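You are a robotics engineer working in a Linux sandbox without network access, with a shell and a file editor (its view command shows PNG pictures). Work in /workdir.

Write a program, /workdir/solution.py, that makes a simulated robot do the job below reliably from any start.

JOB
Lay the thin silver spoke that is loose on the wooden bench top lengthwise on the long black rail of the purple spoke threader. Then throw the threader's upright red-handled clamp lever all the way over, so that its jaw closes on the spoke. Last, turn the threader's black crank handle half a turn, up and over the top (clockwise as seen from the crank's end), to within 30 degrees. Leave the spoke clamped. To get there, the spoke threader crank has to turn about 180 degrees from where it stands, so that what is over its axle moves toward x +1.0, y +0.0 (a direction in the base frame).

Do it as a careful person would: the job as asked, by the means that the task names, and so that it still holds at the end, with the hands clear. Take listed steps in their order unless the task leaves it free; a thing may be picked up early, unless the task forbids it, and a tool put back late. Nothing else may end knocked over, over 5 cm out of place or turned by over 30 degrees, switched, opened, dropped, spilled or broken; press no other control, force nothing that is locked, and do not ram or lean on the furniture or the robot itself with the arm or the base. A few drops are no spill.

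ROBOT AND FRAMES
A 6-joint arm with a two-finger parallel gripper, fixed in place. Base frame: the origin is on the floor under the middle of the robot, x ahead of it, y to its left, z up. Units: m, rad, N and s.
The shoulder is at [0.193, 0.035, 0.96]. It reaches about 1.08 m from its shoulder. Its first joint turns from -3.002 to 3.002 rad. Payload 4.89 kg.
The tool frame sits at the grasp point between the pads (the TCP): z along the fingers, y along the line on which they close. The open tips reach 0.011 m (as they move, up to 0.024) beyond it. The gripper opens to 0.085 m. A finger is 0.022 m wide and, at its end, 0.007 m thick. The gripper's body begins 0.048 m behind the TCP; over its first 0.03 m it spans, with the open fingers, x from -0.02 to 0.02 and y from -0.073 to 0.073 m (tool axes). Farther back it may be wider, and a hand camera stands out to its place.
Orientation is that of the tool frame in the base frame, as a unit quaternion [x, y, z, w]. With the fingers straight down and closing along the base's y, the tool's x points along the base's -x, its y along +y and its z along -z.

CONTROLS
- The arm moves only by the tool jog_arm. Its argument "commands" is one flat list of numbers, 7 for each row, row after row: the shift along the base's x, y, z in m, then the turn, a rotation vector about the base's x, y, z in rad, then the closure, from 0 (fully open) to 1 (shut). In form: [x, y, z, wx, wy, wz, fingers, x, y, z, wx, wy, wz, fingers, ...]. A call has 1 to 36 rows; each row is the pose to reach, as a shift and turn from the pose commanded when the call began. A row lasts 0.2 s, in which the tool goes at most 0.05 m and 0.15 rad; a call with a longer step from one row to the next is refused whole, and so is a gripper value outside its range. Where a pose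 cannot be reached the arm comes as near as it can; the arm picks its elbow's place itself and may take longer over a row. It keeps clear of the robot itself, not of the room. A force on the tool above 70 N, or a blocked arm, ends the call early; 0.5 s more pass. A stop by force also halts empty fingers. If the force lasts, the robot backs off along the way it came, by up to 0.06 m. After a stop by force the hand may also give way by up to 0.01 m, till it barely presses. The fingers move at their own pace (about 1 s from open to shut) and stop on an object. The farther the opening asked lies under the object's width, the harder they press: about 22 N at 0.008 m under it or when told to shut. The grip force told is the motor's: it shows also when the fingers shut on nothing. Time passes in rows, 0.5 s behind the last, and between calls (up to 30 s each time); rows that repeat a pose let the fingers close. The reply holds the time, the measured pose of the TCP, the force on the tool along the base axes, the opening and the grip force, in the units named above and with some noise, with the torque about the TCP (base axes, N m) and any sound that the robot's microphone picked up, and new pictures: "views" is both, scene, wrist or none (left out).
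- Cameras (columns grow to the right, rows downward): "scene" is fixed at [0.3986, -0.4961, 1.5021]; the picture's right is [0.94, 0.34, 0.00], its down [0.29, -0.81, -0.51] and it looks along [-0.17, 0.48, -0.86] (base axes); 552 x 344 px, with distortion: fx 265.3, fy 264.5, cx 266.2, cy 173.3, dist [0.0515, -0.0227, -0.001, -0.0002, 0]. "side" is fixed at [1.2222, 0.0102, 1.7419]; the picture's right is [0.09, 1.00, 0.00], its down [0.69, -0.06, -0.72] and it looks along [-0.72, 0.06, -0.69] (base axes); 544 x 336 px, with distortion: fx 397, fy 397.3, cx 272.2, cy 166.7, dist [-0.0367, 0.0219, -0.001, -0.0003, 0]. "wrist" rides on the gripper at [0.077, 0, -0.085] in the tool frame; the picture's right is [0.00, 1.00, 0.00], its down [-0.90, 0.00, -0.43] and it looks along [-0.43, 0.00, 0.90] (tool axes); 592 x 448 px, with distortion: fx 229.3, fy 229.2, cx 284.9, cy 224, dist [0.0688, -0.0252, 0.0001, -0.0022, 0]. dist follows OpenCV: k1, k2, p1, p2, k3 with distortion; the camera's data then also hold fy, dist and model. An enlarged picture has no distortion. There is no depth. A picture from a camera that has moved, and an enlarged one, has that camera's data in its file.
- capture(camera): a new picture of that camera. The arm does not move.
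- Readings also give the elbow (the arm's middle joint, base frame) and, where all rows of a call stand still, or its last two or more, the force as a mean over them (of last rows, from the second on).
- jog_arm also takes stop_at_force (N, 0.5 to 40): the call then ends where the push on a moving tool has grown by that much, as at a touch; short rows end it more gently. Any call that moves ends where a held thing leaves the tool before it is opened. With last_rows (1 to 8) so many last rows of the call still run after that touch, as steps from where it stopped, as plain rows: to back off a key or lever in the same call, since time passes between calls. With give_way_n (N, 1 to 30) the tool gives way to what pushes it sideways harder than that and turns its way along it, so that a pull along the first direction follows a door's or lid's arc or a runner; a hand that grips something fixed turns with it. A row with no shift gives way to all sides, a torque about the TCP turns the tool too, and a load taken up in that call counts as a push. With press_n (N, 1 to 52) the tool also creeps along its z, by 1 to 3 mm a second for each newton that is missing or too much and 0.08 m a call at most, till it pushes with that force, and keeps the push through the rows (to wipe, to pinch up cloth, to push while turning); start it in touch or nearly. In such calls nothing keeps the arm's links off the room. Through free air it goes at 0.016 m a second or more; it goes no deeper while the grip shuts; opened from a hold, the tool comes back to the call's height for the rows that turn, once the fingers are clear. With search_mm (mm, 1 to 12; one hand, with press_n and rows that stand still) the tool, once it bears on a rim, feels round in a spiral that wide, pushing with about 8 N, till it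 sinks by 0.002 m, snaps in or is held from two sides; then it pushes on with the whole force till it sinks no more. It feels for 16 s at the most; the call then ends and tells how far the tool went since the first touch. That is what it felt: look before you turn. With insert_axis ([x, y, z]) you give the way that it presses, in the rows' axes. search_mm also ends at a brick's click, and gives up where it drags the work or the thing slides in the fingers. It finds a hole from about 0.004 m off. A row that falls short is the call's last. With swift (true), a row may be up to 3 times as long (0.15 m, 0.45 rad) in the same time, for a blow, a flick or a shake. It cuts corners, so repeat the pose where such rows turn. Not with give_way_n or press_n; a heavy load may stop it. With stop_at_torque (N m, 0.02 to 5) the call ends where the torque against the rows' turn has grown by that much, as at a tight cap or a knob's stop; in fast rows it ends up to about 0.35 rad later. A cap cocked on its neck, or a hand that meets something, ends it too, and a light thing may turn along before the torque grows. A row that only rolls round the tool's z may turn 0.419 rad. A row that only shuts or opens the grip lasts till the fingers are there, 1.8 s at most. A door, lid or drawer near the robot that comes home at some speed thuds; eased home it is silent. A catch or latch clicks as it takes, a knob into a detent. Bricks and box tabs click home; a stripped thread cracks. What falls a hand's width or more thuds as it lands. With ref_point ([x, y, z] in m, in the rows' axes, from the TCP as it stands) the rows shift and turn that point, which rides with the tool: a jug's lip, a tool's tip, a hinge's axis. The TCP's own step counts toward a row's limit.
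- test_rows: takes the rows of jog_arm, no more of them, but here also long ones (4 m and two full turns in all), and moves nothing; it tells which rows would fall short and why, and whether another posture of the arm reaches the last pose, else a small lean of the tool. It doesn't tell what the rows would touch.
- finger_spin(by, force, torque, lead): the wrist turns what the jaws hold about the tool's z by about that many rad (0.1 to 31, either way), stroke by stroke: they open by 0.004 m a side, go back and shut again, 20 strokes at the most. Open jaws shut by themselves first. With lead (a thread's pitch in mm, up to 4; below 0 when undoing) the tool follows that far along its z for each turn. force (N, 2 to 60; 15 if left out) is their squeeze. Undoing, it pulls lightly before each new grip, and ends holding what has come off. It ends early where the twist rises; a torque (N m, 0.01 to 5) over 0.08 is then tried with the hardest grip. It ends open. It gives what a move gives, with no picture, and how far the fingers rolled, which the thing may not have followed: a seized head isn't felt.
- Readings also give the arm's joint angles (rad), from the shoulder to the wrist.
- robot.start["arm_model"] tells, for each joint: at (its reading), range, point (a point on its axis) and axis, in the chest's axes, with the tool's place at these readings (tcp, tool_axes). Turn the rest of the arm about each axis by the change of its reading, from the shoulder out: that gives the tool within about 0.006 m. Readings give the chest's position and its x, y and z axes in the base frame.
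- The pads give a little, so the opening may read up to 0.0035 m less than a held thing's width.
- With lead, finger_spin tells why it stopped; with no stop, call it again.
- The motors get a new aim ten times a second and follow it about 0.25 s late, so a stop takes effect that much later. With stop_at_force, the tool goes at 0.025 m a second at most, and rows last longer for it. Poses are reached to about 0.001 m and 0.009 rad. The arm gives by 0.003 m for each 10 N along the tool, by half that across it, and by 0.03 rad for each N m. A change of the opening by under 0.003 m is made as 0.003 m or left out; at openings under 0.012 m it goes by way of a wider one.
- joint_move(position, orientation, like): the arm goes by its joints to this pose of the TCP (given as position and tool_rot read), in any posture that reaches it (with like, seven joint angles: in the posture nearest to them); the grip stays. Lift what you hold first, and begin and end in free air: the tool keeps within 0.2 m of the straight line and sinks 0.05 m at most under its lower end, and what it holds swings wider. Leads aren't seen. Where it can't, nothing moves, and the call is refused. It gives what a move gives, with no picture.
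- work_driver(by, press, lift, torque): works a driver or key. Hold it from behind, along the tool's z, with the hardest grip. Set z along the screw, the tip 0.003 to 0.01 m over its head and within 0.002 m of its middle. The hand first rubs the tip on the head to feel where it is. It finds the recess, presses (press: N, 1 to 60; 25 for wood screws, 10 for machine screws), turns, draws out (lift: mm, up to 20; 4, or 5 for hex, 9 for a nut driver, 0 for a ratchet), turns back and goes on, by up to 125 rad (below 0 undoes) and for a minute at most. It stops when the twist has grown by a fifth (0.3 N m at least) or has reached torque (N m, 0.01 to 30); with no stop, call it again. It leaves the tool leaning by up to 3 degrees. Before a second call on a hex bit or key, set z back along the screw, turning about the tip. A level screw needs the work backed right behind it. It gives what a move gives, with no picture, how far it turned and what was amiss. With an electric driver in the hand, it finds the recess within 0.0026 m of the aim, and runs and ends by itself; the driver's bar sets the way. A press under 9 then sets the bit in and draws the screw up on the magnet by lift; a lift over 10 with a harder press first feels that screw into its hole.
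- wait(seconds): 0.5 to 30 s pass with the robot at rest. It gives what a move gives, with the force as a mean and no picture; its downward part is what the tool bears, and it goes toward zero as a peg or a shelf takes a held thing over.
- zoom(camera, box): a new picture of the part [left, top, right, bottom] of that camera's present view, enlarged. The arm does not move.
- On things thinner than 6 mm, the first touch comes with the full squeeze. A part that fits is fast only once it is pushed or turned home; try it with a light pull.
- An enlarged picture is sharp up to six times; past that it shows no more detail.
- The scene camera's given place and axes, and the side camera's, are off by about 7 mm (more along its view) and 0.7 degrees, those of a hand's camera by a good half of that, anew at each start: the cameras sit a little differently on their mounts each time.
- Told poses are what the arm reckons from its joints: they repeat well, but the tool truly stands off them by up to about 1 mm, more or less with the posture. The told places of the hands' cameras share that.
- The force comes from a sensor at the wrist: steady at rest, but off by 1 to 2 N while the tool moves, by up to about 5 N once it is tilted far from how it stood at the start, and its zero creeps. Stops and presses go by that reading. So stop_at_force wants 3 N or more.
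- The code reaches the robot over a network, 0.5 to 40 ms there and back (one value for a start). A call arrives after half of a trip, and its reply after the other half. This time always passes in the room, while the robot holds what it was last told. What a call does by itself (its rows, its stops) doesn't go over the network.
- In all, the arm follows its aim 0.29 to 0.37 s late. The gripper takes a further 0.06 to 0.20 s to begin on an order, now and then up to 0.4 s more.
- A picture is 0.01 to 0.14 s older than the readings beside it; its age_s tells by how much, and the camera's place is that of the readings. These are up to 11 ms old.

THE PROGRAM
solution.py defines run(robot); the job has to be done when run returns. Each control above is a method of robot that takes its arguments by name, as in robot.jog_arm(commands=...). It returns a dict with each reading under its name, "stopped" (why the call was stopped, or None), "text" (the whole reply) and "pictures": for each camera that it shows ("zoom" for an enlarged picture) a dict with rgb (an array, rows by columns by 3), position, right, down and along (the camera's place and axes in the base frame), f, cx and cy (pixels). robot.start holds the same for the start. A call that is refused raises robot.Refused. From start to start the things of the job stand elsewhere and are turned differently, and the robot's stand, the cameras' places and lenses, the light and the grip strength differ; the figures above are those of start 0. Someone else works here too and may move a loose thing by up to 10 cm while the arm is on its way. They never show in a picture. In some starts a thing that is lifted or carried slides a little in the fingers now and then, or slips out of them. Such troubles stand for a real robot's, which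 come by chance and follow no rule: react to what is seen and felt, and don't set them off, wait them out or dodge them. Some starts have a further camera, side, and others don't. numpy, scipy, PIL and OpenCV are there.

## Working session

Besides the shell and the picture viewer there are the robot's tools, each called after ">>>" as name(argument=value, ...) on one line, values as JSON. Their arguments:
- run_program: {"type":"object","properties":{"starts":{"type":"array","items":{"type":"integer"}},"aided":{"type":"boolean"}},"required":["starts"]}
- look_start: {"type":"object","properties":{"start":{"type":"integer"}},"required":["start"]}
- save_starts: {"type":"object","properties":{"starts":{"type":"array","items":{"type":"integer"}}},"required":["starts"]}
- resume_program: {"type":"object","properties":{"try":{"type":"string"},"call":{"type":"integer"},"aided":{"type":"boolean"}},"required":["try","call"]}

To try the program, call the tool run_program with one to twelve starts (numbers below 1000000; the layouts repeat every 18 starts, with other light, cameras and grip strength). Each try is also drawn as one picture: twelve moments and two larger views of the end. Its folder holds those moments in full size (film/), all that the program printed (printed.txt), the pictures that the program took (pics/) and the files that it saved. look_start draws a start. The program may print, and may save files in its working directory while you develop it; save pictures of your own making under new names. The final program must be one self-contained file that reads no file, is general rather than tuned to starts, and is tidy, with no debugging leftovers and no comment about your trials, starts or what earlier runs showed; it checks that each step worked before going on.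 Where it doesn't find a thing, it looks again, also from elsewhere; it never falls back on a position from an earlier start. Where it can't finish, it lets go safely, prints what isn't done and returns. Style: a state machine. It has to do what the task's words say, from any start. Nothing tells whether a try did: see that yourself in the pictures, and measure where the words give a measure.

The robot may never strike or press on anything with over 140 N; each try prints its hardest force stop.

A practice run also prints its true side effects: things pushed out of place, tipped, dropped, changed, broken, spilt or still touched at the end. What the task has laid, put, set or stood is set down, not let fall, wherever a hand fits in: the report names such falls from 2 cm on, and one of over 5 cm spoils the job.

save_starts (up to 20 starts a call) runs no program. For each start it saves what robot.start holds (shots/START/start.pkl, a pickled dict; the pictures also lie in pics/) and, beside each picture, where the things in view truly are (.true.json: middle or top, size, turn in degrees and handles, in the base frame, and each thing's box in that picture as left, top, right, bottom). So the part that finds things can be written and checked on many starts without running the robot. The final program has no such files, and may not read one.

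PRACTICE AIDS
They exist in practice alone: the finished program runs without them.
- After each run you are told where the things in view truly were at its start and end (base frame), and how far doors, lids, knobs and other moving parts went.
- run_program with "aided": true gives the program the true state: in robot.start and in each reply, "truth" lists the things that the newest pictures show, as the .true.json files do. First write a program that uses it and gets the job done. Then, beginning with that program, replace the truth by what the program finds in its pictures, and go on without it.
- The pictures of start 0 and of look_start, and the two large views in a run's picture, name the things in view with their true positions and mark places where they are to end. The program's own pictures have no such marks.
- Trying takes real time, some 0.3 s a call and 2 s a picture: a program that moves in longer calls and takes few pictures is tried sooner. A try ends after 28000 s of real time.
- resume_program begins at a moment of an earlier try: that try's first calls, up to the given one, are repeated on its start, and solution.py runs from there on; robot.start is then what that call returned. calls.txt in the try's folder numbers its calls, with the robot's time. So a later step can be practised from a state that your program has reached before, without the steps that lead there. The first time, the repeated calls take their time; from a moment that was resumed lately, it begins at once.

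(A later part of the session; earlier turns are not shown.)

View /workdir/runs/010_start7/film.png

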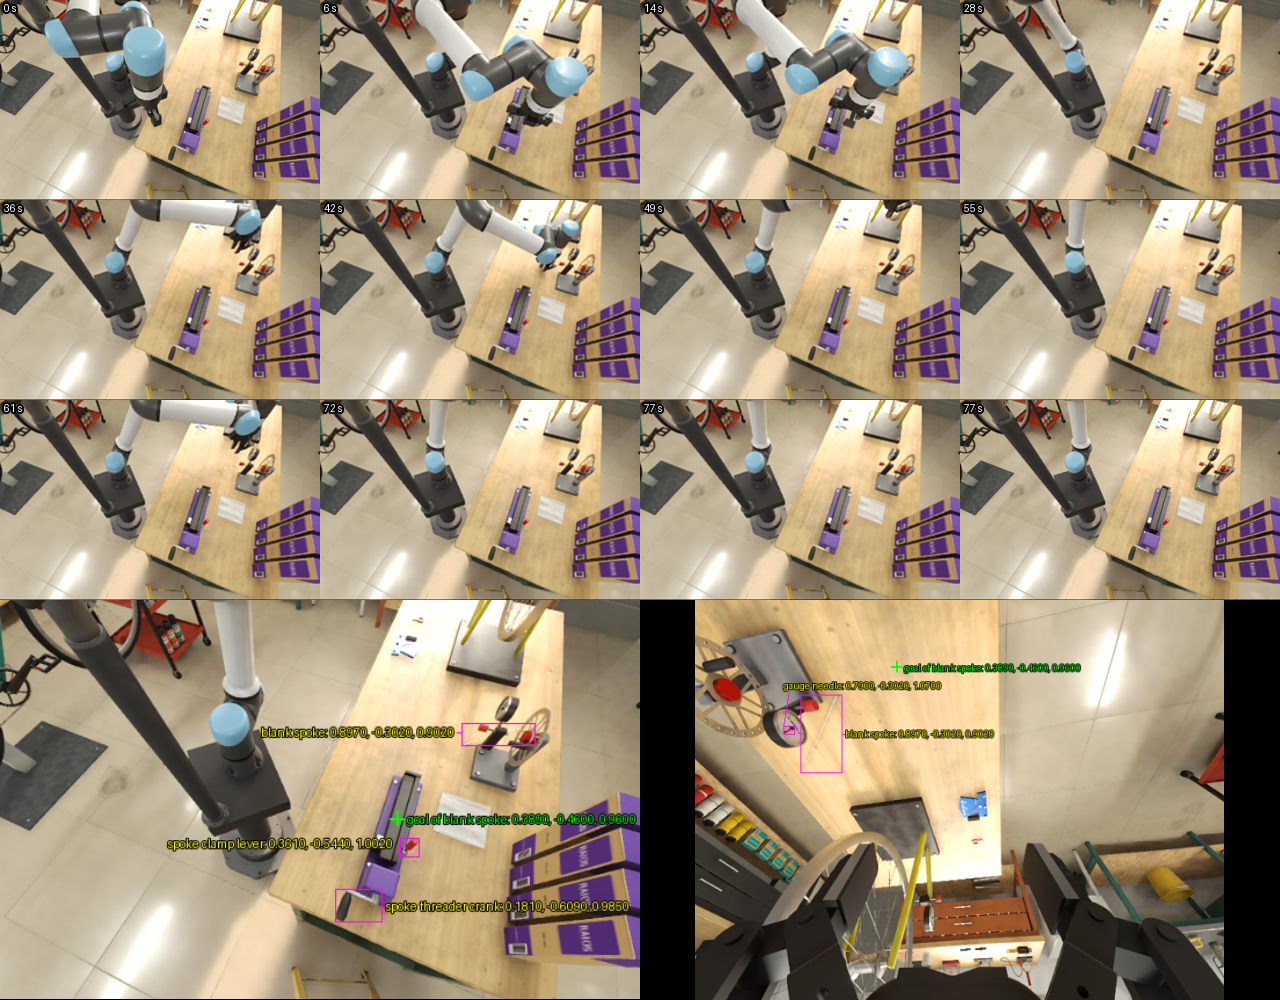

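```bash
cd /workdir && ls && wc -l src/*.py && cat src/a_base.py src/b_models.py
```

```text
build.sh
data.py
dev.py
dims.pkl
exp2.py
exp3.py
fitdims.py
frames.pkl
lib.py
mm.py
mont.py
pics
runs
shots
solution.py
src
start0
summ.py
t1.py
t10.py
t11.py
t12.py
t2.py
t3.py
t4.py
t5.py
t6.py
t7.py
t8.py
t9.py
tail.py
v
  211 src/a_base.py
  235 src/b_models.py
  152 src/c_spoke.py
  298 src/d_arm.py
  494 src/e_job.py
 1390 total
import itertools
from collections import Counter
from enum import Enum
from functools import cached_property

import cv2
import numpy as np
from scipy import ndimage
from scipy.optimize import least_squares
from scipy.spatial.transform import Rotation

UP = np.array([0.0, 0.0, 1.0])


def unit(v):
    return v / np.maximum(np.linalg.norm(v, axis=-1, keepdims=True), 1e-12)


def wrap(angle):
    return (angle + np.pi) % (2 * np.pi) - np.pi


def turn(axis, angle):
    return Rotation.from_rotvec(np.asarray(axis, float) * angle).as_matrix()


def heading(angle):
    return np.array([np.cos(angle), np.sin(angle), 0.0])


def bearing(v):
    return float(np.arctan2(v[1], v[0]))


def ramp(x, low, high):
    return np.clip((x - low) / (high - low), 0.0, 1.0)


def sample(image, px, outside=0.0):
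    """Bilinear values of an image at pixel positions of any shape."""
    flat = np.nan_to_num(px.reshape(-1, 2), nan=-9.0).astype(np.float32)
    grid = np.pad(flat, ((0, 1024 - len(flat) % 1024), (0, 0))).reshape(-1, 1024, 2)
    out = cv2.remap(image, grid, None, cv2.INTER_LINEAR, borderValue=(outside,) * 4)
    return out.reshape((-1,) + image.shape[2:])[:len(flat)].reshape(px.shape[:-1] + image.shape[2:])


class Frame:
    """An upright frame: a place and a turn about the vertical."""

    def __init__(self, origin, yaw):
        self.origin = np.array(origin, float)
        self.yaw = float(yaw)
        self.axes = turn(UP, yaw)

    def out(self, points):
        return np.asarray(points, float) @ self.axes.T + self.origin

    def into(self, points):
        return (np.asarray(points, float) - self.origin) @ self.axes


class Solid:
    """A box with rounded edges, given by its extents; it may be swung about an axle along y."""

    def __init__(self, colour, xs, ys, zs, rounding=0.0, axle=(0, 0, 0), swing=0.0):
        low, high = np.array([xs, ys, zs], float).T
        self.colour = colour
        self.rounding = rounding
        self.half = np.maximum((high - low) / 2 - rounding, 0.0)
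        self.axes = turn([0, 1, 0], swing)
        self.centre = self.axes @ ((low + high) / 2 - axle) + axle
        self.extent = np.abs(self.axes) @ self.half + rounding

    def distance(self, points):
        q = np.abs((points - self.centre) @ self.axes) - self.half
        outside = np.sqrt((np.maximum(q, 0.0) ** 2).sum(-1))
        return outside + np.minimum(q.max(-1), 0.0) - self.rounding

    def edges(self, spacing):
        """Points along the edges of the box's core, and the direction of the edge at each."""
        points, runs = [], []
        for a in range(3):
            count = int(2 * self.half[a] / spacing)
            others = [b for b in range(3) if b != a]
            sides = [(-1, 1) if self.half[b] > 1e-4 else (0,) for b in others]
            for corner in itertools.product(*sides):
                for t in (np.arange(count) + 0.5) / max(count, 1) * 2 - 1:
                    point = np.full(3, t)
                    point[others] = corner
                    points.append(point * self.half)
                    runs.append(self.axes[:, a])
        return np.reshape(points, (-1, 3)) @ self.axes.T + self.centre, np.reshape(runs, (-1, 3))


class Disc:
    """An upright disc whose axle lies along x."""

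    colour = None

    def __init__(self, xs, y, z, radius):
        self.centre = np.array([np.mean(xs), y, z])
        self.half = np.array([np.ptp(xs) / 2, radius])
        self.extent = self.half[[0, 1, 1]]

    def distance(self, points):
        d = points - self.centre
        q = np.stack([np.abs(d[..., 0]), np.hypot(d[..., 1], d[..., 2])], -1) - self.half
        return np.sqrt((np.maximum(q, 0.0) ** 2).sum(-1)) + np.minimum(q.max(-1), 0.0)


def trace(solids, origin, rays):
    """Index of the solid that each ray meets first (-1 for none), and how far away."""
    reach = np.zeros(len(rays))
    met = np.full(len(rays), -1)
    live = np.arange(len(rays))
    while len(live):
        points = origin + rays[live] * reach[live, None]
        gaps = np.array([s.distance(points) for s in solids])
        gap = gaps.min(0)
        hit = gap <= 0
        met[live[hit]] = gaps.argmin(0)[hit]
        reach[live] += np.where(hit, 0.0, np.maximum(gap, 0.001))
        live = live[~hit & (points[:, 2] > 0) & (reach[live] < 2.5)]
    return met, reach


class View:
    """A picture and its camera. `mount` corrects the told place and axes, in the camera's axes."""

    def __init__(self, picture, mount=None):
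        self.rgb = np.asarray(picture["rgb"], np.float32)
        self.size = np.array(self.rgb.shape[1::-1])
        self.focal = np.array([picture["f"], picture.get("fy") or picture["f"]], float)
        self.middle = np.array([picture["cx"], picture["cy"]], float)
        dist = picture.get("dist")
        self.dist = np.zeros(5) if dist is None else np.array(dist, float)
        self.told_position = np.array(picture["position"], float)
        told = np.array([picture["right"], picture["down"], picture["along"]], float).T
        self.told_axes = Rotation.from_matrix(told).as_matrix()
        self.free = np.ones(self.rgb.shape[:2], np.float32)
        self.set_mount(np.zeros(6) if mount is None else mount)

    def set_mount(self, mount):
        self.position = self.told_position + self.told_axes @ mount[:3]
        self.axes = self.told_axes @ Rotation.from_rotvec(mount[3:]).as_matrix()

    def hide_gripper(self, opening):
        """Marks the part of a hand camera's picture that the gripper may cover."""
        x, y = np.meshgrid(*((np.arange(n) - c) / f for n, c, f in zip(self.size, self.middle, self.focal)))
        tip_x, tip_y = 4.3 * opening, 0.03 + 14.0 * opening ** 2
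        fingers = (np.abs(x) > tip_x - 0.05) & (y > tip_y + 0.3 * np.maximum(np.abs(x) - tip_x - 0.15, 0))
        self.free[fingers | (y > 0.58)] = 0

    def depth(self, points):
        return (points - self.position) @ self.axes[:, 2]

    def project(self, points):
        """Pixel positions; not a number for points behind or far beside the camera."""
        local = (points - self.position) @ self.axes
        depth = np.maximum(local[..., 2], 1e-6)
        x, y = local[..., 0] / depth, local[..., 1] / depth
        r2 = x * x + y * y
        r2 = np.where(r2 < 3.2, r2, np.nan)
        k1, k2, p1, p2, k3 = self.dist
        radial = 1 + r2 * (k1 + r2 * (k2 + r2 * k3))
        u = x * radial + 2 * p1 * x * y + p2 * (r2 + 2 * x * x)
        v = y * radial + p1 * (r2 + 2 * y * y) + 2 * p2 * x * y
        return np.stack([u, v], -1) * self.focal + self.middle

    def rays(self, px):
        flat = ((np.asarray(px, float) - self.middle) / self.focal).reshape(-1, 1, 2)
        if self.dist.any() and len(flat):
            flat = cv2.undistortPoints(flat, np.eye(3), self.dist)
        flat = flat.reshape(-1, 2)
        return unit(np.c_[flat, np.ones(len(flat))]) @ self.axes.T

    def on_level(self, px, height):
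        rays = self.rays(px)
        return self.position + rays * ((height - self.position[2]) / np.minimum(rays[:, 2:], -1e-3))

    def shows(self, px):
        return sample(self.free, px) > 0.99

    @cached_property
    def colours(self):
        """For each colour, how much each pixel is of it (0 to 1)."""
        r, g, b = np.moveaxis(cv2.GaussianBlur(self.rgb, (0, 0), 0.7), -1, 0)
        top = np.maximum(np.maximum(r, g), b)
        scale = top + 12.0
        warm, ruddy = (g - b) / scale, (r - g) / scale
        purple = ramp(-warm, 0.08, 0.2) * ramp(ruddy, -0.02, 0.05)
        red = ramp(ruddy, 0.3, 0.45) * ramp(warm, 0.25, 0.12)
        plain = ramp(np.maximum(np.abs(warm), np.abs(ruddy)), 0.17, 0.1)
        wood = (ramp(warm, 0.09, 0.15) * ramp(warm, 0.44, 0.36) * ramp(ruddy, 0.32, 0.25)
                * ramp(ruddy, -0.08, -0.03) * ramp(top, 70, 110))
        return {
            "purple": purple,
            "red": red,
            "black": ramp(top, 150, 100) * np.maximum(plain, ramp(top, 60, 40)) * (1 - purple),
            "grey": plain * ramp(top, 50, 80) * ramp(top, 225, 190) * ramp(warm, 0.08, 0.03),
            "yellow": ramp(warm, 0.38, 0.5) * ramp(ruddy, 0.2, 0.12),
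            "wood": np.maximum(wood, ramp(np.minimum(r, g), 238, 248) * ramp(warm, 0.02, 0.06)),
        }

    @cached_property
    def silver(self):
        """Near 0 on wood and on dark things, and near 1 on a light grey."""
        r, g, b = np.moveaxis(self.rgb, -1, 0)
        wood = (self.colours["wood"] > 0.9) & (self.free > 0)
        light, blue = (np.median(r[wood]), np.median(b[wood])) if wood.sum() > 2000 else (200.0, 120.0)
        return (np.minimum(g, b) - np.maximum(r - b, 0) * blue / (light - blue)) / light


# --- Shapes, each in its own frame with the origin on the bench top -------------------------------

SPOKE_LENGTH = 0.283
SPOKE_MIDDLE = 0.002            # height of a lying spoke's axis over what it lies on

# Threader: x points from the jaw to the lever, y along the rail away from the crank.
RAIL_TOP = 0.06
RAIL_SIDES = (-0.0145, 0.016)   # the open edge and the foot of the fence
RAIL_ROOM = (-0.149, 0.152)     # the face of the die and the face of the end stop
LEVER_PIVOT = np.array([0.04, -0.08, 0.06])
LEVER_THROW = np.radians(60)
LEVER_RADIUS = 0.0078
JAW_TRAVEL = 0.034
CRANK_AXLE = np.array([0.0, -0.273, 0.085])     # on the axle, level with the middle of the handle
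CRANK_RADIUS = 0.06
HANDLE_RADIUS = 0.0113


def lever_handle(angle):
    x, y, r = LEVER_PIVOT[0], LEVER_PIVOT[1], LEVER_RADIUS
    return Solid("red", (x - r, x + r), (y - r, y + r), (0.088, 0.144), r, LEVER_PIVOT, angle)


def crank_handle(angle):
    z, r = CRANK_AXLE[2], HANDLE_RADIUS
    return Solid("black", (-CRANK_RADIUS - r, -CRANK_RADIUS + r), (-0.300, -0.245), (z - r, z + r), r,
                 CRANK_AXLE, angle)


def threader_body(lever=0.0):
    jaw = JAW_TRAVEL * lever / LEVER_THROW
    return [
        Solid("purple", (-0.04, 0.04), (-0.22, 0.17), (0.0, 0.0175), 0.004),
        Solid("purple", (-0.0347, 0.0347), (-0.2145, -0.155), (0.01, 0.111), 0.005),
        Solid("black", (RAIL_SIDES[0], 0.0302), (-0.116, RAIL_ROOM[1]), (0.01, RAIL_TOP)),
        Solid("black", (RAIL_SIDES[1], 0.0302), (-0.116, RAIL_ROOM[1]), (0.05, 0.0645)),
        Solid("black", (-0.0155, 0.03), (RAIL_ROOM[1], 0.16), (0.015, 0.07)),
        Solid("black", (-0.0395, -0.016), (-0.0974, -0.0626), (0.015, 0.061)),
        Solid(None, (-0.036 + jaw, -0.02 + jaw), (-0.095, -0.065), (0.06, 0.07)),
        Solid(None, (0.002, 0.026), (-0.159, RAIL_ROOM[0]), (0.05, 0.074)),
        Solid(None, (0.033, 0.047), (-0.088, -0.072), (0.053, 0.09), 0.0, LEVER_PIVOT, lever),
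        lever_handle(lever),
    ]


def threader_solids(lever=0.0, crank=0.0):
    arm = Solid(None, (-0.067, 0.01), (-0.243, -0.215), (0.075, 0.095), 0.0, CRANK_AXLE, crank)
    return threader_body(lever) + [arm, crank_handle(crank)]


GAUGE_SOLIDS = [
    Solid("grey", (-0.065, 0.065), (-0.07, 0.07), (0.0, 0.016), 0.002),
    Solid(None, (0.01, 0.05), (-0.016, 0.016), (0.0, 0.17)),
    Solid(None, (-0.06, -0.035), (0.043, 0.067), (0.0, 0.14)),
    Solid("red", (-0.099, -0.079), (0.045, 0.065), (0.085, 0.105), 0.008),
    Solid(None, (-0.08, 0.0), (0.05, 0.06), (0.09, 0.10)),
    Solid(None, (-0.04, 0.0), (-0.043, -0.027), (0.142, 0.158)),
    Disc((-0.075, -0.05), 0.075, 0.17, 0.036),
    Disc((-0.005, 0.012), 0.0, 0.15, 0.082),
]

STAND_SOLIDS = [
    Solid("black", (-0.13, 0.13), (-0.17, 0.17), (0.0, 0.025), 0.003),
    Solid(None, (-0.125, -0.06), (-0.04, 0.04), (0.0, 0.45)),
    Solid(None, (0.06, 0.125), (-0.04, 0.04), (0.0, 0.45)),
    Disc((-0.016, 0.016), 0.0, 0.42, 0.32),
    Disc((-0.04, 0.04), 0.0, 0.42, 0.18),
]


def patch(xs, ys, z, counts):
    """A level grid of points."""
    x, y = np.meshgrid(np.linspace(*xs, counts[0]), np.linspace(*ys, counts[1]))
    return np.c_[x.ravel(), y.ravel(), np.full(x.size, z)]


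# What each thing looks like from above: groups of points, with their colour and weight.
THREADER_MARKS = [
    ("purple", 2.0, patch((-0.02, 0.02), (-0.2, -0.17), 0.11, (3, 3))),
    ("black", 2.0, patch((-0.003, 0.018), (-0.05, 0.14), 0.06, (2, 10))),
    ("purple", 1.0, np.r_[patch((-0.03, -0.03), (-0.04, 0.16), 0.017, (1, 8)),
                          patch((-0.02, 0.02), (-0.135, -0.135), 0.017, (3, 1))]),
    ("red", 1.0, np.array([[0.04, -0.08, 0.11], [0.04, -0.08, 0.13]])),
    ("wood", 1.0, np.r_[patch((-0.065, 0.085), (-0.15, 0.15), 0.0, (2, 6)),
                        patch((-0.02, 0.02), (0.22, 0.22), 0.0, (2, 1))]),
]
GAUGE_MARKS = [
    ("grey", 3.0, patch((-0.05, 0.05), (-0.055, 0.055), 0.016, (4, 4))),
    ("red", 1.0, np.array([[-0.089, 0.055, 0.095]])),
    ("red", 1.0, np.array([[-0.005, 0.0, 0.15]])),
    ("wood", 2.0, np.r_[patch((-0.09, -0.09), (-0.06, 0.06), 0.0, (1, 4)),
                        patch((-0.05, 0.05), (-0.095, 0.095), 0.0, (3, 2))]),
]
STAND_MARKS = [
    ("black", 3.0, patch((-0.115, 0.115), (-0.155, 0.155), 0.025, (6, 7))),
    ("yellow", 1.5, np.array([[x, 0.0, z] for x in (-0.098, 0.098) for z in (0.06, 0.11, 0.16)])),
    ("wood", 2.0, np.r_[patch((-0.16, 0.16), (-0.15, 0.15), 0.0, (2, 6)),
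                        patch((-0.11, 0.11), (-0.2, 0.2), 0.0, (5, 2))]),
]


# --- Finding the shapes in pictures ---------------------------------------------------------------

def locate(marks, views, level, half_width=1.5, step=0.01):
    """The frame on the given level at which the marks agree best with the views, and that score (0 to 1)."""
    ticks = np.arange(-half_width, half_width + step / 2, step)
    grid = np.stack(np.meshgrid(ticks, ticks, indexing="ij"), -1)
    layers = {}
    for colour, _, points in marks:
        for z in set(points[:, 2]):
            plane = np.dstack([grid, np.full(grid.shape[:2], level + z)])
            agreed, seen = np.zeros((2,) + grid.shape[:2], np.float32)
            for view in views:
                px = view.project(plane)
                weight = view.shows(px) / np.linalg.norm(plane - view.position, axis=-1)
                agreed += weight * sample(view.colours[colour], px)
                seen += weight
            layers[colour, z] = cv2.GaussianBlur(agreed / (seen + 0.2), (0, 0), 0.6)
    rim = int(0.26 / step)
    size = len(ticks) - 2 * rim
    beyond_robot = np.linalg.norm(grid[rim:-rim, rim:-rim], axis=-1) > 0.35
    best, found = -1.0, None
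    for yaw in np.radians(np.arange(-180, 180, 3)):
        score = np.zeros((size, size), np.float32)
        for colour, weight, points in marks:
            shifts = np.round(points @ turn(UP, yaw).T / step).astype(int) + rim
            for (i, j, _), z in zip(shifts, points[:, 2]):
                score += np.float32(weight / len(points)) * layers[colour, z][i:i + size, j:j + size]
        i, j = np.unravel_index((score * beyond_robot).argmax(), score.shape)
        if score[i, j] > best:
            best, found = float(score[i, j]), Frame([ticks[i + rim], ticks[j + rim], level], yaw)
    return found, best / sum(weight for _, weight, _ in marks)


def outline(view, frame, solids):
    """Points on the visible outlines of the coloured solids: place, direction, outward side and colour."""
    eye = frame.into(view.position)
    parts = []
    for index, solid in enumerate(solids):
        if solid.colour:
            points, runs = solid.edges(0.004)
            for sign in (-1, 1):
                side = sign * unit(np.cross(runs, points - eye))
                rim = points + side * solid.rounding
                step = 0.003 * unit(rim - eye)
                grazes = np.minimum(solid.distance(rim + step), solid.distance(rim - step)) > -2e-5
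                keep = grazes & view.shows(view.project(frame.out(rim)))
                parts.append(np.c_[rim, runs, side, np.full(len(rim), index)][keep])
    parts = np.vstack(parts)
    rim, side, index = parts[:, :3], parts[:, 6:9], parts[:, 9].astype(int)
    inner, _ = trace(solids, eye, unit(rim - 0.0012 * side - eye))
    outer, reach = trace(solids, eye, unit(rim + 0.002 * side - eye))
    colours = np.array([s.colour or "other" for s in solids] + ["none"])
    behind = (outer < 0) | (reach > np.linalg.norm(rim - eye, axis=1) + 0.002)
    keep = (inner == index) & behind & (colours[outer] != colours[index]) & (colours[outer] != "other")
    return rim[keep], parts[keep, 3:6], side[keep], colours[index[keep]]


def match_outline(view, frame, solids, span):
    """Pairs outline points with the edges that the picture shows within `span` of them."""
    rim, runs, side, colours = outline(view, frame, solids)
    px = view.project(frame.out(rim))
    along = unit(view.project(frame.out(rim + 0.001 * runs)) - px)
    normal = along[:, ::-1] * [1, -1]
    normal *= np.sign(((view.project(frame.out(rim + 0.001 * side)) - px) * normal).sum(1, keepdims=True))
    reach = int(span * view.focal[0] / np.linalg.norm(view.position - frame.origin)) + 2
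    line = px[:, None] + normal[:, None] * np.arange(-reach - 3, reach + 4)[:, None]
    profile = sum(sample(view.rgb, line + along[:, None] * shift) for shift in (-1.5, 0, 1.5)) / 3
    own = np.zeros(line.shape[:2])
    for colour in set(colours):
        own[colours == colour] = sample(view.colours[colour], line[colours == colour])
    slope = np.linalg.norm(profile[:, 2:] - profile[:, :-2], axis=2)
    before, here, after = slope[:, 1:-3], slope[:, 2:-2], slope[:, 3:-1]
    merit = here * np.maximum(own[:, :-6] - own[:, 6:], 0) * (here >= before) * (here >= after)
    pick = np.arange(len(px)), merit.argmax(1)
    bend = np.minimum(before[pick] - 2 * here[pick] + after[pick], -1e-6)
    offset = pick[1] - reach + 0.5 * (before[pick] - after[pick]) / bend
    good = (merit[pick] > 10) & view.shows(line).all(1)
    return rim[good], normal[good], (px + normal * offset[:, None])[good], len(good)


def fit(solids, frame, views, calibrate=False):
    """Refines a frame by the outlines in the views; with `calibrate` also its height and the camera's mount.

    Returns the frame, the mount and the share of the outline that the pictures bear out.
    """
    slack = np.array([0.05, 0.05, 0.2] + [0.03, 0.003, 0.003, 0.004, 0.005, 0.005, 0.005] * calibrate)
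    start = frame

    def posed(x):
        if calibrate:
            for view in views:
                view.set_mount(x[4:])
        return Frame(start.origin + [x[0], x[1], x[3] if calibrate else 0.0], start.yaw + x[2])

    def misfit(x, pairs):
        now = posed(x)
        errors = [((view.project(now.out(rim)) - found) * normal).sum(1)
                  for view, (rim, normal, found, _) in zip(views, pairs)]
        return np.nan_to_num(np.concatenate(errors), nan=50.0)

    x = np.zeros(len(slack))
    for span in (0.025, 0.015, 0.008, 0.004, 0.002, 0.002):
        pairs = [match_outline(view, posed(x), solids, span) for view in views]

        def weighed(x):
            errors = misfit(x, pairs) / (span * 300)
            return np.r_[np.sign(errors) * np.sqrt(np.log1p(errors ** 2)) / 3, x / slack]

        x = least_squares(weighed, x, x_scale=slack, max_nfev=30).x
    share = (np.abs(misfit(x, pairs)) < 1.5).sum() / max(sum(pair[3] for pair in pairs), 50)
    return posed(x), x[4:], share


def handle_angle(handle, angles, frame, views):
    """The angle at which a handle's shape covers its colour best in the views, and how well (0 to 1)."""
    merits = []
    for angle in angles:
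        solid = handle(angle)
        run, radius = solid.axes[:, solid.half.argmax()], solid.rounding
        spine = frame.out(solid.centre + np.linspace(-1, 1, 9)[:, None] * solid.half.max() * run)
        contrasts = []
        for view in views:
            side = radius * unit(np.cross(frame.axes @ run, spine - view.position))
            px = view.project(spine + np.linspace(-1.7, 1.7, 18)[:, None, None] * side)
            if view.shows(px).all():
                colour = sample(view.colours[solid.colour], px)
                contrasts.append(colour[4:-4].mean() - (colour[:4].mean() + colour[-4:].mean()) / 2)
        merits.append(np.sum(contrasts) / max(len(contrasts), 2))
    merits = np.array(merits)
    peak = merits.argmax()
    weights = np.maximum(merits - 0.9 * merits[peak], 1e-9) * (np.abs(angles - angles[peak]) < 0.2)
    return float(np.average(angles, weights=weights)), float(merits[peak])
```

```bash
cd /workdir && cat src/c_spoke.py src/d_arm.py
```

```text
# --- Finding the spoke ----------------------------------------------------------------------------

class Sighting:
    """A thin silver line, as seen from one place and drawn on one level."""

    def __init__(self, eye, ends, closed, hook, shown, contrast):
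        self.eye = eye
        self.ends = ends
        self.closed = closed        # for each end: the line is seen to stop there, and isn't just hidden
        self.hook = hook            # for each end: how much silver lies beside it
        self.shown = shown          # the length that clearly shows, less its gaps
        self.contrast = contrast
        self.run = unit(ends[1] - ends[0])
        self.merit = min(shown, 2 * SPOKE_LENGTH - shown) / SPOKE_LENGTH * ramp(contrast, 0.0, 0.2)

    def toward(self, direction):
        """The same, with its ends in the order of the direction."""
        way = 1 if self.run @ direction > 0 else -1
        return Sighting(self.eye, self.ends[::way], self.closed[::way], self.hook[::way], self.shown, self.contrast)


class Chart:
    """How silvery a level looks from one camera place, one cell to the millimetre."""

    CELL = 0.001
    FLANK = 4.5                     # cells from a line's middle to the ground beside it

    def __init__(self, views, centre, half_width):
        self.eye = views[0].position
        self.corner = centre - [half_width, half_width, 0.0]
        size = 4 * int(half_width / self.CELL / 2)
        ticks = (np.arange(0, size, 4) + 1.5) * self.CELL
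        cells = np.stack(np.broadcast_arrays(ticks, ticks[:, None], 0.0), -1) + self.corner
        silver, usable = np.zeros((2, size, size), np.float32)
        for view in sorted(views, key=lambda v: v.focal[0]):
            px = cv2.resize(view.project(cells).astype(np.float32), (size, size))
            shown = view.shows(px)
            silver[shown] = sample(view.silver, px[shown])
            usable[shown] = cv2.resize(view.depth(cells), (size, size))[shown] < 0.0025 * view.focal[0]
        ground = cv2.medianBlur(np.uint8(np.clip(silver * 200, 0, 255)), 15) / 200
        self.usable = cv2.erode(usable * (ground < 0.45), np.ones((9, 9)))
        self.silver = cv2.GaussianBlur(silver, (0, 0), 0.7)

    def sightings(self):
        """All silver lines that aren't too long for the spoke, the most like it first."""
        found = [self.follow(*line) for line in self.lines()]
        found = [s for s in found if s and np.linalg.norm(s.ends[1] - s.ends[0]) < 1.4 * SPOKE_LENGTH]
        return sorted(found, key=lambda s: -s.merit)

    def ridge(self, points, normals):
        """By how much the points are more silvery than the ground on both sides of them."""
        left, right = (sample(self.silver, points + side * self.FLANK * normals) for side in (-1, 1))
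        return sample(self.silver, points) - np.maximum(left, right)

    def lines(self, count=10):
        """Straight lines that many thin ridges lie on, each as a point and a direction in cells."""
        smooth = cv2.GaussianBlur(self.silver, (0, 0), 1.6)
        xx, yy, xy = (cv2.Sobel(smooth, cv2.CV_32F, *order) / 4 for order in ((2, 0), (0, 2), (1, 1)))
        y, x = np.nonzero((xx + yy < 0) & (np.hypot(xx - yy, 2 * xy) > 0.006) & (self.usable > 0))
        points, across = np.c_[x, y].astype(float), 0.5 * np.arctan2(-2 * xy[y, x], (yy - xx)[y, x])
        weights = ramp(self.ridge(points, np.c_[np.cos(across), np.sin(across)]), 0.04, 0.2)
        middle = len(self.silver) / 2
        for _ in range(count):
            points, across, weights = points[weights > 0], across[weights > 0], weights[weights > 0]
            best = (15.0, None, None)
            for angle in np.radians(np.arange(0, 180, 0.5)):
                near, normal = np.abs(np.sin(across - angle)) < 0.2, heading(angle)[:2]
                offsets = np.round((points[near] - middle) @ normal + 2 * middle).astype(int)
                votes = np.convolve(np.bincount(offsets, weights[near], 3), [1, 1, 1], "same")
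                if votes.max() > best[0]:
                    best = (votes.max(), normal, votes.argmax() - 2 * middle)
            _, normal, offset = best
            if normal is None:
                return
            yield middle + normal * offset, normal[::-1] * [-1, 1]
            weights = weights * (np.abs((points - middle) @ normal - offset) > 3)

    def follow(self, point, run):
        """The stretch of a line along which the ridge shows."""
        steps = np.arange(-len(self.silver), len(self.silver)) * 1.0
        shifts = np.arange(-2, 2.1, 0.5)
        for _ in range(3):
            normal = run[::-1] * [1, -1]
            line = point + steps[:, None] * run
            strip = ndimage.uniform_filter1d(self.ridge(line[:, None] + shifts[:, None] * normal, normal), 5, 0)
            usable = sample(self.usable, line) > 0.99
            ridge = strip[:, 2:-2].max(1) * usable
            shows = ramp(ridge, 0.04, 0.1)
            total = np.r_[0.0, np.cumsum(np.where(usable, shows - 0.5, -0.05))]
            last = int((total - np.minimum.accumulate(total)).argmax())
            first = int(total[:last + 1].argmin())
            if last - first < 15:
                return None
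            part = slice(first, last)
            slope, shift = np.polyfit(steps[part], shifts[strip[part].argmax(1)], 1, w=shows[part] + 1e-3)
            point, run = point + shift * normal, unit(run + slope * normal)
        ends = point + (steps[[first, last - 1]] + [1.0, -1.0])[:, None] * run
        return Sighting(self.eye, np.c_[ends * self.CELL, np.zeros(2)] + self.corner,
                        np.array([usable[max(first - 4, 0):first].all(), usable[last:last + 4].all()]),
                        np.array([self.beside(ends[0], -run), self.beside(ends[1], run)]),
                        2 * (total[last] - total[first]) * self.CELL, float(np.median(ridge[part][usable[part]])))

    def beside(self, end, outward):
        """How much more silvery one side of a line's end is than the other."""
        along, across = np.meshgrid(np.arange(-5.0, 6.0), np.arange(3.0, 7.0))
        sides = [sample(self.silver, end + along[..., None] * outward + across[..., None] * outward[::-1] * [s, -s])
                 for s in (-1, 1)]
        return float(ndimage.uniform_filter1d(np.abs((sides[0] - sides[1]).mean(0)), 3).max())


def along(ends, count):
    return np.linspace(ends[0], ends[1], count)


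def triangulate(first, second, level):
    """The spoke's ends, hooked head first, that two sightings agree on; None where they don't."""
    pair = first, second.toward(first.run)
    closed = np.array([s.closed for s in pair])

    def ends(x):
        run = heading(x[3]) * np.cos(x[4]) + UP * np.sin(x[4])
        return x[:3] + np.outer([-0.5, 0.5], run) * SPOKE_LENGTH

    def misses(x):
        """How far each sighted end lies beside the spoke, and beyond its end."""
        aside, beyond = [], []
        for s in pair:
            rays = ends(x) - s.eye
            drawn = s.eye + rays * (s.ends[:, 2:] - s.eye[2]) / rays[:, 2:]
            run = unit(drawn[1] - drawn[0])
            aside.append(np.cross(run, s.ends - drawn)[:, 2])
            beyond.append((s.ends - drawn) @ run * [-1, 1])
        return np.array(aside), np.where(closed, beyond, np.maximum(beyond, 0))

    def misfit(x, slack):
        aside, beyond = misses(x)
        beyond = beyond.ravel() / 0.002
        return np.r_[aside.ravel() / 0.001, np.sign(beyond) * np.sqrt(2 * np.log1p(beyond ** 2 / 2)),
                     (x[2] - level - SPOKE_MIDDLE) / slack, x[4] * 0.1 / slack]

    guesses = [np.r_[s.ends[i] + (0.5 - i) * SPOKE_LENGTH * s.run, bearing(s.run), 0.0] for s in pair for i in (0, 1)]
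    flat, free = (min((least_squares(misfit, guess, x_scale=0.01, args=(slack,), max_nfev=30) for guess in guesses),
                      key=lambda result: result.cost) for slack in (0.0005, 0.03))
    x = flat.x if flat.cost < free.cost + 6 else free.x
    aside, beyond = misses(x)
    met = closed & (np.abs(beyond) < 0.007)
    if np.abs(aside).max() > 0.004 or beyond.min(0).max() > 0.015 or met.sum() < 2:
        return None
    head_first = (met * (np.array([s.hook for s in pair]) - 0.2) * [1, -1]).sum() > 0
    return ends(x) if head_first else ends(x)[::-1]


# --- The arm --------------------------------------------------------------------------------------
# A pose is the TCP's x, y, z and the tool's yaw, tilt and lean. With all three angles at zero the
# fingers point down and close along y, and the hand's camera is on the side toward -x.

DOWN = np.diag([-1.0, 1.0, -1.0])
FULL_OPENING = 0.085
TIP_REACH = 0.0236              # of nearly shut fingers beyond the TCP
CAMERA_PLACE = np.array([0.077, 0.0, -0.085])
CAMERA_AXES = np.array([[0.0, 1.0, 0.0], [-0.9, 0.0, -0.43], [-0.43, 0.0, 0.9]]).T


class Halt(Exception):
    """The job cannot go on."""


def pose_at(position, yaw, tilt=0.0, lean=0.0):
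    return np.r_[position, yaw, tilt, lean]


def raised(pose, by):
    return pose + np.r_[0.0, 0.0, by, 0.0, 0.0, 0.0]


def tool_axes(poses):
    axes = Rotation.from_euler("ZYX", poses.reshape(-1, 6)[:, 3:]).as_matrix() @ DOWN
    return axes.reshape(poses.shape[:-1] + (3, 3))


def hand_balls(opening, hold=None):
    """Balls (x, y, z, radius in the tool's frame) that fill the hand, and the spoke held `hold` from its end."""
    y = opening / 2
    tip = TIP_REACH - 0.013 * ramp(opening, 0.04, FULL_OPENING) - 0.005
    finger = [(-0.007, y + 0.0035, tip, 0.005), (0.007, y + 0.0035, tip, 0.005), (0.0, y + 0.004, tip - 0.018, 0.011),
              (0.0, y + 0.014, tip - 0.045, 0.017), (0.0, 0.046, -0.062, 0.026)]
    balls = finger + [(x, -y, z, r) for x, y, z, r in finger]
    balls += [(0.0, 0.0, z, 0.048) for z in (-0.105, -0.15, -0.2, -0.25)]
    balls += [(0.05, 0.0, -0.105, 0.018), (0.08, 0.0, -0.095, 0.024)]
    if hold is not None:
        balls += [(x, 0.0, TIP_REACH - SPOKE_MIDDLE, 0.003) for x in np.linspace(hold - SPOKE_LENGTH, hold, 15)]
    return np.array(balls)


class Arm:
    """Moves the tool through poses and takes pictures with its camera."""

    ROW_SHIFT, ROW_TURN = 0.035, 0.12
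    WRIST_BACK, WRIST_INWARD, WRIST_ASIDE = 0.242, 0.1, 0.13
    STRETCH, ROLL = (0.3, 0.8), 3.0

    def __init__(self, robot):
        self.robot = robot
        self.reply = robot.start
        self.closure = 0.0
        self.mount = np.zeros(6)
        self.shoulder = np.add(robot.start["chest position"], robot.start["arm_model"]["point"][0])

    @property
    def opening(self):
        return self.reply["gripper_width"]

    @property
    def pose(self):
        axes = Rotation.from_quat(self.reply["tool_rot"]).as_matrix() @ DOWN
        pose = np.r_[self.reply["position"], Rotation.from_matrix(axes).as_euler("ZYX")]
        joints = self.reply["joint angles"]
        pose[3] += 2 * np.pi * np.round((joints[0] - joints[-1] - pose[3]) / (2 * np.pi))
        return pose

    def posture(self, poses):
        """The two wrist housings' places, the last joint's angle and the margin to the arm's limits."""
        axes = tool_axes(poses)
        back = poses[..., :3] - self.WRIST_BACK * axes[..., 2] - self.shoulder
        radius = np.maximum(np.hypot(back[..., 0], back[..., 1]), 0.14)
        swivel = np.arctan2(back[..., 1], back[..., 0]) - np.arcsin(self.WRIST_ASIDE / radius)
        left = np.stack([-np.sin(swivel), np.cos(swivel), 0 * swivel], -1)
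        outward = unit(np.cross(axes[..., 2], left))
        near = back - self.WRIST_INWARD * outward
        far = near - self.WRIST_ASIDE * left
        roll = np.arctan2((outward * axes[..., 1]).sum(-1), -(outward * axes[..., 0]).sum(-1))
        roll = swivel - poses[..., 3] + wrap(roll - swivel + poses[..., 3])
        stretch = np.linalg.norm(far, axis=-1)
        margin = np.minimum.reduce([stretch - self.STRETCH[0], self.STRETCH[1] - stretch, radius - 0.25,
                                    0.1 * (self.ROLL - np.abs(roll))])
        return np.stack([near, far], -2) + self.shoulder, roll, margin

    def unwound(self, poses):
        """The same poses with the yaw counted so that the last joint is nearest the middle of its range."""
        poses = np.array(poses, float)
        roll = self.posture(poses)[1]
        poses[..., 3] += roll - wrap(roll)
        return poses

    def follow(self, *poses, pace=1.0, **options):
        """Goes through the poses in straight lines; tells whether it got to the last one unstopped."""
        trail, last = [], self.pose
        for pose in poses:
            step = pose - last
            rows = max(np.linalg.norm(step[:3]) / self.ROW_SHIFT, np.linalg.norm(step[3:]) / self.ROW_TURN) / pace
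            trail += list(np.linspace(last, pose, int(rows) + 2)[1:])
            last = pose
        for first in range(0, len(trail), 34):
            part, here = np.array(trail[first:first + 34]), self.pose
            part = np.r_[part, part[-1:], part[-1:]]
            turns = Rotation.from_matrix(tool_axes(part) @ tool_axes(here).T).as_rotvec()
            rows = np.c_[part[:, :3] - here[:3], turns, np.full(len(part), self.closure)]
            self.reply = self.robot.jog_arm(commands=rows.ravel().tolist(), views="none", **options)
            miss = self.pose - part[-1]
            if self.reply["stopped"] or np.linalg.norm(miss[:3]) > 0.01 or np.linalg.norm(miss[3:]) > 0.06:
                return False
        return True

    def touch_down(self, depth):
        """Sinks slowly by up to `depth`; tells the TCP's height where it met something, else None."""
        self.follow(raised(self.pose, -depth), stop_at_force=4)
        if not self.reply["stopped"]:
            return None
        height = self.pose[2]
        self.follow(raised(self.pose, 0.0011))
        return height

    def grip(self, opening):
        self.closure = float(np.clip(1 - opening / FULL_OPENING, 0.0, 1.0))
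        self.reply = self.robot.jog_arm(commands=[0, 0, 0, 0, 0, 0, self.closure] * 3, views="none")

    def look(self, points=None):
        """Views from the hand: the whole picture, and enlarged ones of the part that holds the points."""
        whole = View(self.robot.capture(camera="wrist")["pictures"]["wrist"], self.mount)
        views = [whole]
        px = np.empty((0, 2)) if points is None else whole.project(points)
        px = np.clip(px[np.isfinite(px).all(1)], 0, whole.size * [1, 0.8])
        if len(px):
            low, span = px.min(0), np.ptp(px, axis=0)
            tile = np.round(whole.size * max(1 / 3, (span / whole.size).max() / 2)).astype(int)
            places = [[a, a + s - t] if s > t else [a + (s - t) / 2] for a, s, t in zip(low, span, tile)]
            for corner in itertools.product(*places):
                corner = np.clip(corner, 0, whole.size - tile).astype(int)
                reply = self.robot.zoom(camera="wrist", box=np.r_[corner, corner + tile].tolist())
                views.append(View(reply["pictures"]["zoom"], self.mount))
        for view in views:
            view.hide_gripper(self.opening)
        return views


# --- The bench, and ways across it ----------------------------------------------------------------

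BENCH_HEIGHT = 0.9              # nominal; the pictures and the first touch set it right
LOOK_HEIGHT = 0.36              # of the TCP over the bench
CARRY_HEIGHT = 0.035            # of the spoke over what it was lifted from
ROOMY = 0.04


class Bench:
    """What is known of the bench: its level, the things fixed on it and where its top is bare."""

    CELL = 0.01

    def __init__(self, arm):
        self.arm = arm
        self.level = BENCH_HEIGHT
        self.things = {}
        self.bare_map = np.ones((301, 301), np.float32)
        self.inward, self.edge = UP, 0.0
        self.random = np.random.default_rng(0)

    def set_level(self, level):
        self.level = level
        for frame, _ in self.things.values():
            frame.origin[2] = level

    def map_top(self, views, middle):
        """Notes where the top is bare wood, and where its edge runs between `middle` and the robot."""
        ticks = (np.arange(len(self.bare_map)) - len(self.bare_map) // 2) * self.CELL
        cells = np.stack(np.broadcast_arrays(ticks, ticks[:, None], self.level), -1)
        paleness = np.ones(self.bare_map.shape, np.float32)
        for view in views:
            px = view.project(cells)
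            wood, colour = view.shows(px) & (sample(view.colours["wood"], px) > 0.5), sample(view.rgb, px)
            paleness[wood] = np.minimum(paleness, colour[..., 2] / (colour[..., 0] + 1))[wood]
        usual = np.median(paleness[(paleness < 1) & (np.linalg.norm(cells - middle, axis=-1) < 0.2)])
        self.bare_map = np.float32(ramp(paleness - usual, 0.12, 0.04))
        best = 0.0
        for inward in map(heading, bearing(middle - self.arm.shoulder) + np.radians(np.arange(-75, 75))):
            offsets = np.arange(self.arm.shoulder @ inward + 0.1, middle @ inward - 0.1, 0.01)
            lines = offsets[:, None, None] * inward + ticks[:, None] * np.cross(UP, inward)
            steps = (self.bare(lines + 0.015 * inward) - self.bare(lines - 0.015 * inward)).sum(1)
            if len(steps) and steps.max() > best:
                best, self.inward, self.edge = steps.max(), inward, offsets[steps.argmax()]
        self.bare_map = cv2.GaussianBlur(np.float32((paleness < 1) & (self.inside(cells) > 0)), (0, 0), 1.0)

    def bare(self, points):
        """How surely there is bare wood under the points (0 to 1)."""
        return sample(self.bare_map, points[..., :2] / self.CELL + len(self.bare_map) // 2)

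    def inside(self, points):
        """How far in from the bench's near edge the points are."""
        return points @ self.inward - self.edge

    def gap(self, points, far=0.1):
        """Distance from the points to the nearest thing, up to `far`."""
        gaps = np.full(points.shape[:-1], far)
        for frame, solids in self.things.values():
            local = frame.into(points)
            low = np.min([s.centre - s.extent for s in solids], 0) - far
            high = np.max([s.centre + s.extent for s in solids], 0) + far
            near = ((local > low) & (local < high)).all(-1)
            local = local[near]
            gaps[near] = np.minimum.reduce([gaps[near]] + [s.distance(local) for s in solids])
        return gaps

    def in_sight(self, eyes, points):
        """Whether no thing stands between the eyes and the points."""
        rays = eyes - points
        return (self.gap(points + np.linspace(0.04, 1, 50).reshape((-1,) + (1,) * rays.ndim) * rays, 0.01) > 0).all(0)

    def clearance(self, poses, opening, hold=None):
        """The least gap between the things and the wrist, hand and held spoke; below 0 also out of reach."""
        balls = hand_balls(opening, hold)
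        wrists, _, margin = self.arm.posture(poses)
        centres = poses[..., None, :3] + balls[:, :3] @ np.swapaxes(tool_axes(poses), -1, -2)
        gaps = self.gap(np.concatenate([centres, wrists], -2)) - np.r_[balls[:, 3], 0.06, 0.06]
        return np.where(margin > 0, gaps.min(-1), margin)

    def way(self, start, goal, opening, hold=None):
        """Poses that lead clear of the things to the goal, or None. A spoke is kept low and over the bench."""
        def trail(vias, steps):
            ends = np.ones((len(vias), 1, 1))
            knots = np.concatenate([start * ends, vias, goal * ends], 1)
            return np.linspace(knots[:, :-1], knots[:, 1:], steps, axis=2).reshape(len(vias), -1, 6)

        def cost(vias):
            poses = trail(vias, 16)
            moves, poses = np.diff(poses, axis=1), poses[:, 1:]
            lengths = np.linalg.norm(moves * [1, 1, 1, 0.1, 0.1, 0.1], axis=-1)
            clear, height = self.clearance(poses, opening, hold), poses[..., 2] - self.level
            trouble = 10 * ramp(clear, ROOMY, 0.0) ** 2 + 200 * ramp(clear, 0.004, -0.02)
            if hold is None:
                trouble += 10 * ramp(height, 0.16, 0.1) * np.linalg.norm(moves[..., :2], axis=-1) / (lengths + 1e-6)
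            else:
                spoke = poses[..., None, :3] + tool_axes(poses)[..., None, :, 0] * (hold - np.c_[[0, 0.14, 0.28]])
                trouble += 150 * np.maximum(height - TIP_REACH - CARRY_HEIGHT, 0) + 3 * (1 - self.bare(spoke)).mean(-1)
                trouble += 20 * ramp(self.inside(spoke[..., 1, :]), 0.13, 0.0) ** 2
            return (lengths * (1 + trouble)).sum(1)

        top = max(start[2], goal[2])
        vias = np.array([np.linspace(start, goal, 4)[1:3]]
                        + [[raised(start, z - start[2]), raised(goal, z - goal[2])] for z in (top, top + 0.1)])
        if hold is not None:
            spots = (start[:2] + goal[:2]) / 2 + self.random.uniform(-0.45, 0.45, (300, 2))
            vias = np.r_[vias, [[np.r_[spot + (hold - SPOKE_LENGTH / 2) * heading(pose[3])[:2], pose[2:]]
                                 for pose in (start, goal)] for spot in spots]]
        least = min(0.004, self.clearance(np.array([start, goal]), opening, hold).min() - 0.002)
        for spread in (0.1, 0.07, 0.05, 0.03, 0.02, 0.01, 0.0):
            vias = vias[np.argsort(cost(vias))[:8]]
            if hold is None and self.clearance(trail(vias[:1], 40), opening).min() > 0.75 * ROOMY:
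                break
            noise = self.random.normal(size=(150, 2, 6)) * spread * [1, 1, 0.3, 6, 0, 0]
            vias = np.r_[vias, vias[self.random.integers(len(vias), size=150)] + noise]
            vias[..., 2] = np.maximum(vias[..., 2], min(start[2], goal[2]))
        passable = self.clearance(trail(vias[:8], 80), opening, hold).min(1) > least
        return [*vias[passable.argmax()], goal] if passable.any() else None

    def travel(self, goal):
        """Takes the empty hand to a pose; tells whether it got there."""
        goal = self.arm.unwound(goal)
        for _ in range(3):
            way = self.way(self.arm.pose, goal, self.arm.opening)
            if way is None or self.arm.posture(goal)[2] < 0:
                return False
            if self.arm.follow(*way):
                return True
            if self.arm.reply["stopped"]:
                raise Halt("the arm met something on its way")
        return False

    def lookout(self, azimuth, radius=0.44, swing=0.0, tilt=-0.2):
        """A pose for looking down on the bench, by its direction and distance from the shoulder."""
        place = self.arm.shoulder + radius * heading(azimuth)
        return pose_at(np.r_[place[:2], self.level + LOOK_HEIGHT], azimuth + swing, tilt)

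    def best_lookout(self, points, used):
        """The pose from which the points show best, away from the camera places used before."""
        azimuth = bearing(points.mean(0) - self.arm.shoulder)
        poses = self.arm.unwound([self.lookout(azimuth + aside, *rest) for aside, *rest in itertools.product(
            np.linspace(-0.5, 0.5, 7), (0.44, 0.52, 0.6, 0.68), (-0.8, 0.0, 0.8), (-0.25, 0.0))])
        poses = poses[self.clearance(poses, FULL_OPENING) > 0.75 * ROOMY]
        if not len(poses):
            raise Halt("there is no room to look from")
        axes = tool_axes(poses)
        eyes = poses[:, :3] + axes @ CAMERA_PLACE
        rays = points - eyes[:, None]
        x, y, z = np.moveaxis(rays @ axes @ CAMERA_AXES, -1, 0)
        framed = ramp(np.abs(x / z), 1.1, 0.7) * ramp(y / z, -0.9, -0.7) * ramp(y / z, 0.15, -0.05)
        merit = (framed * self.in_sight(eyes[:, None], points) - np.linalg.norm(rays, axis=-1)).mean(1)
        for eye in used:
            merit -= ramp(np.linalg.norm(eyes - eye, axis=1), 0.18, 0.1)
        return poses[merit.argmax()]
```

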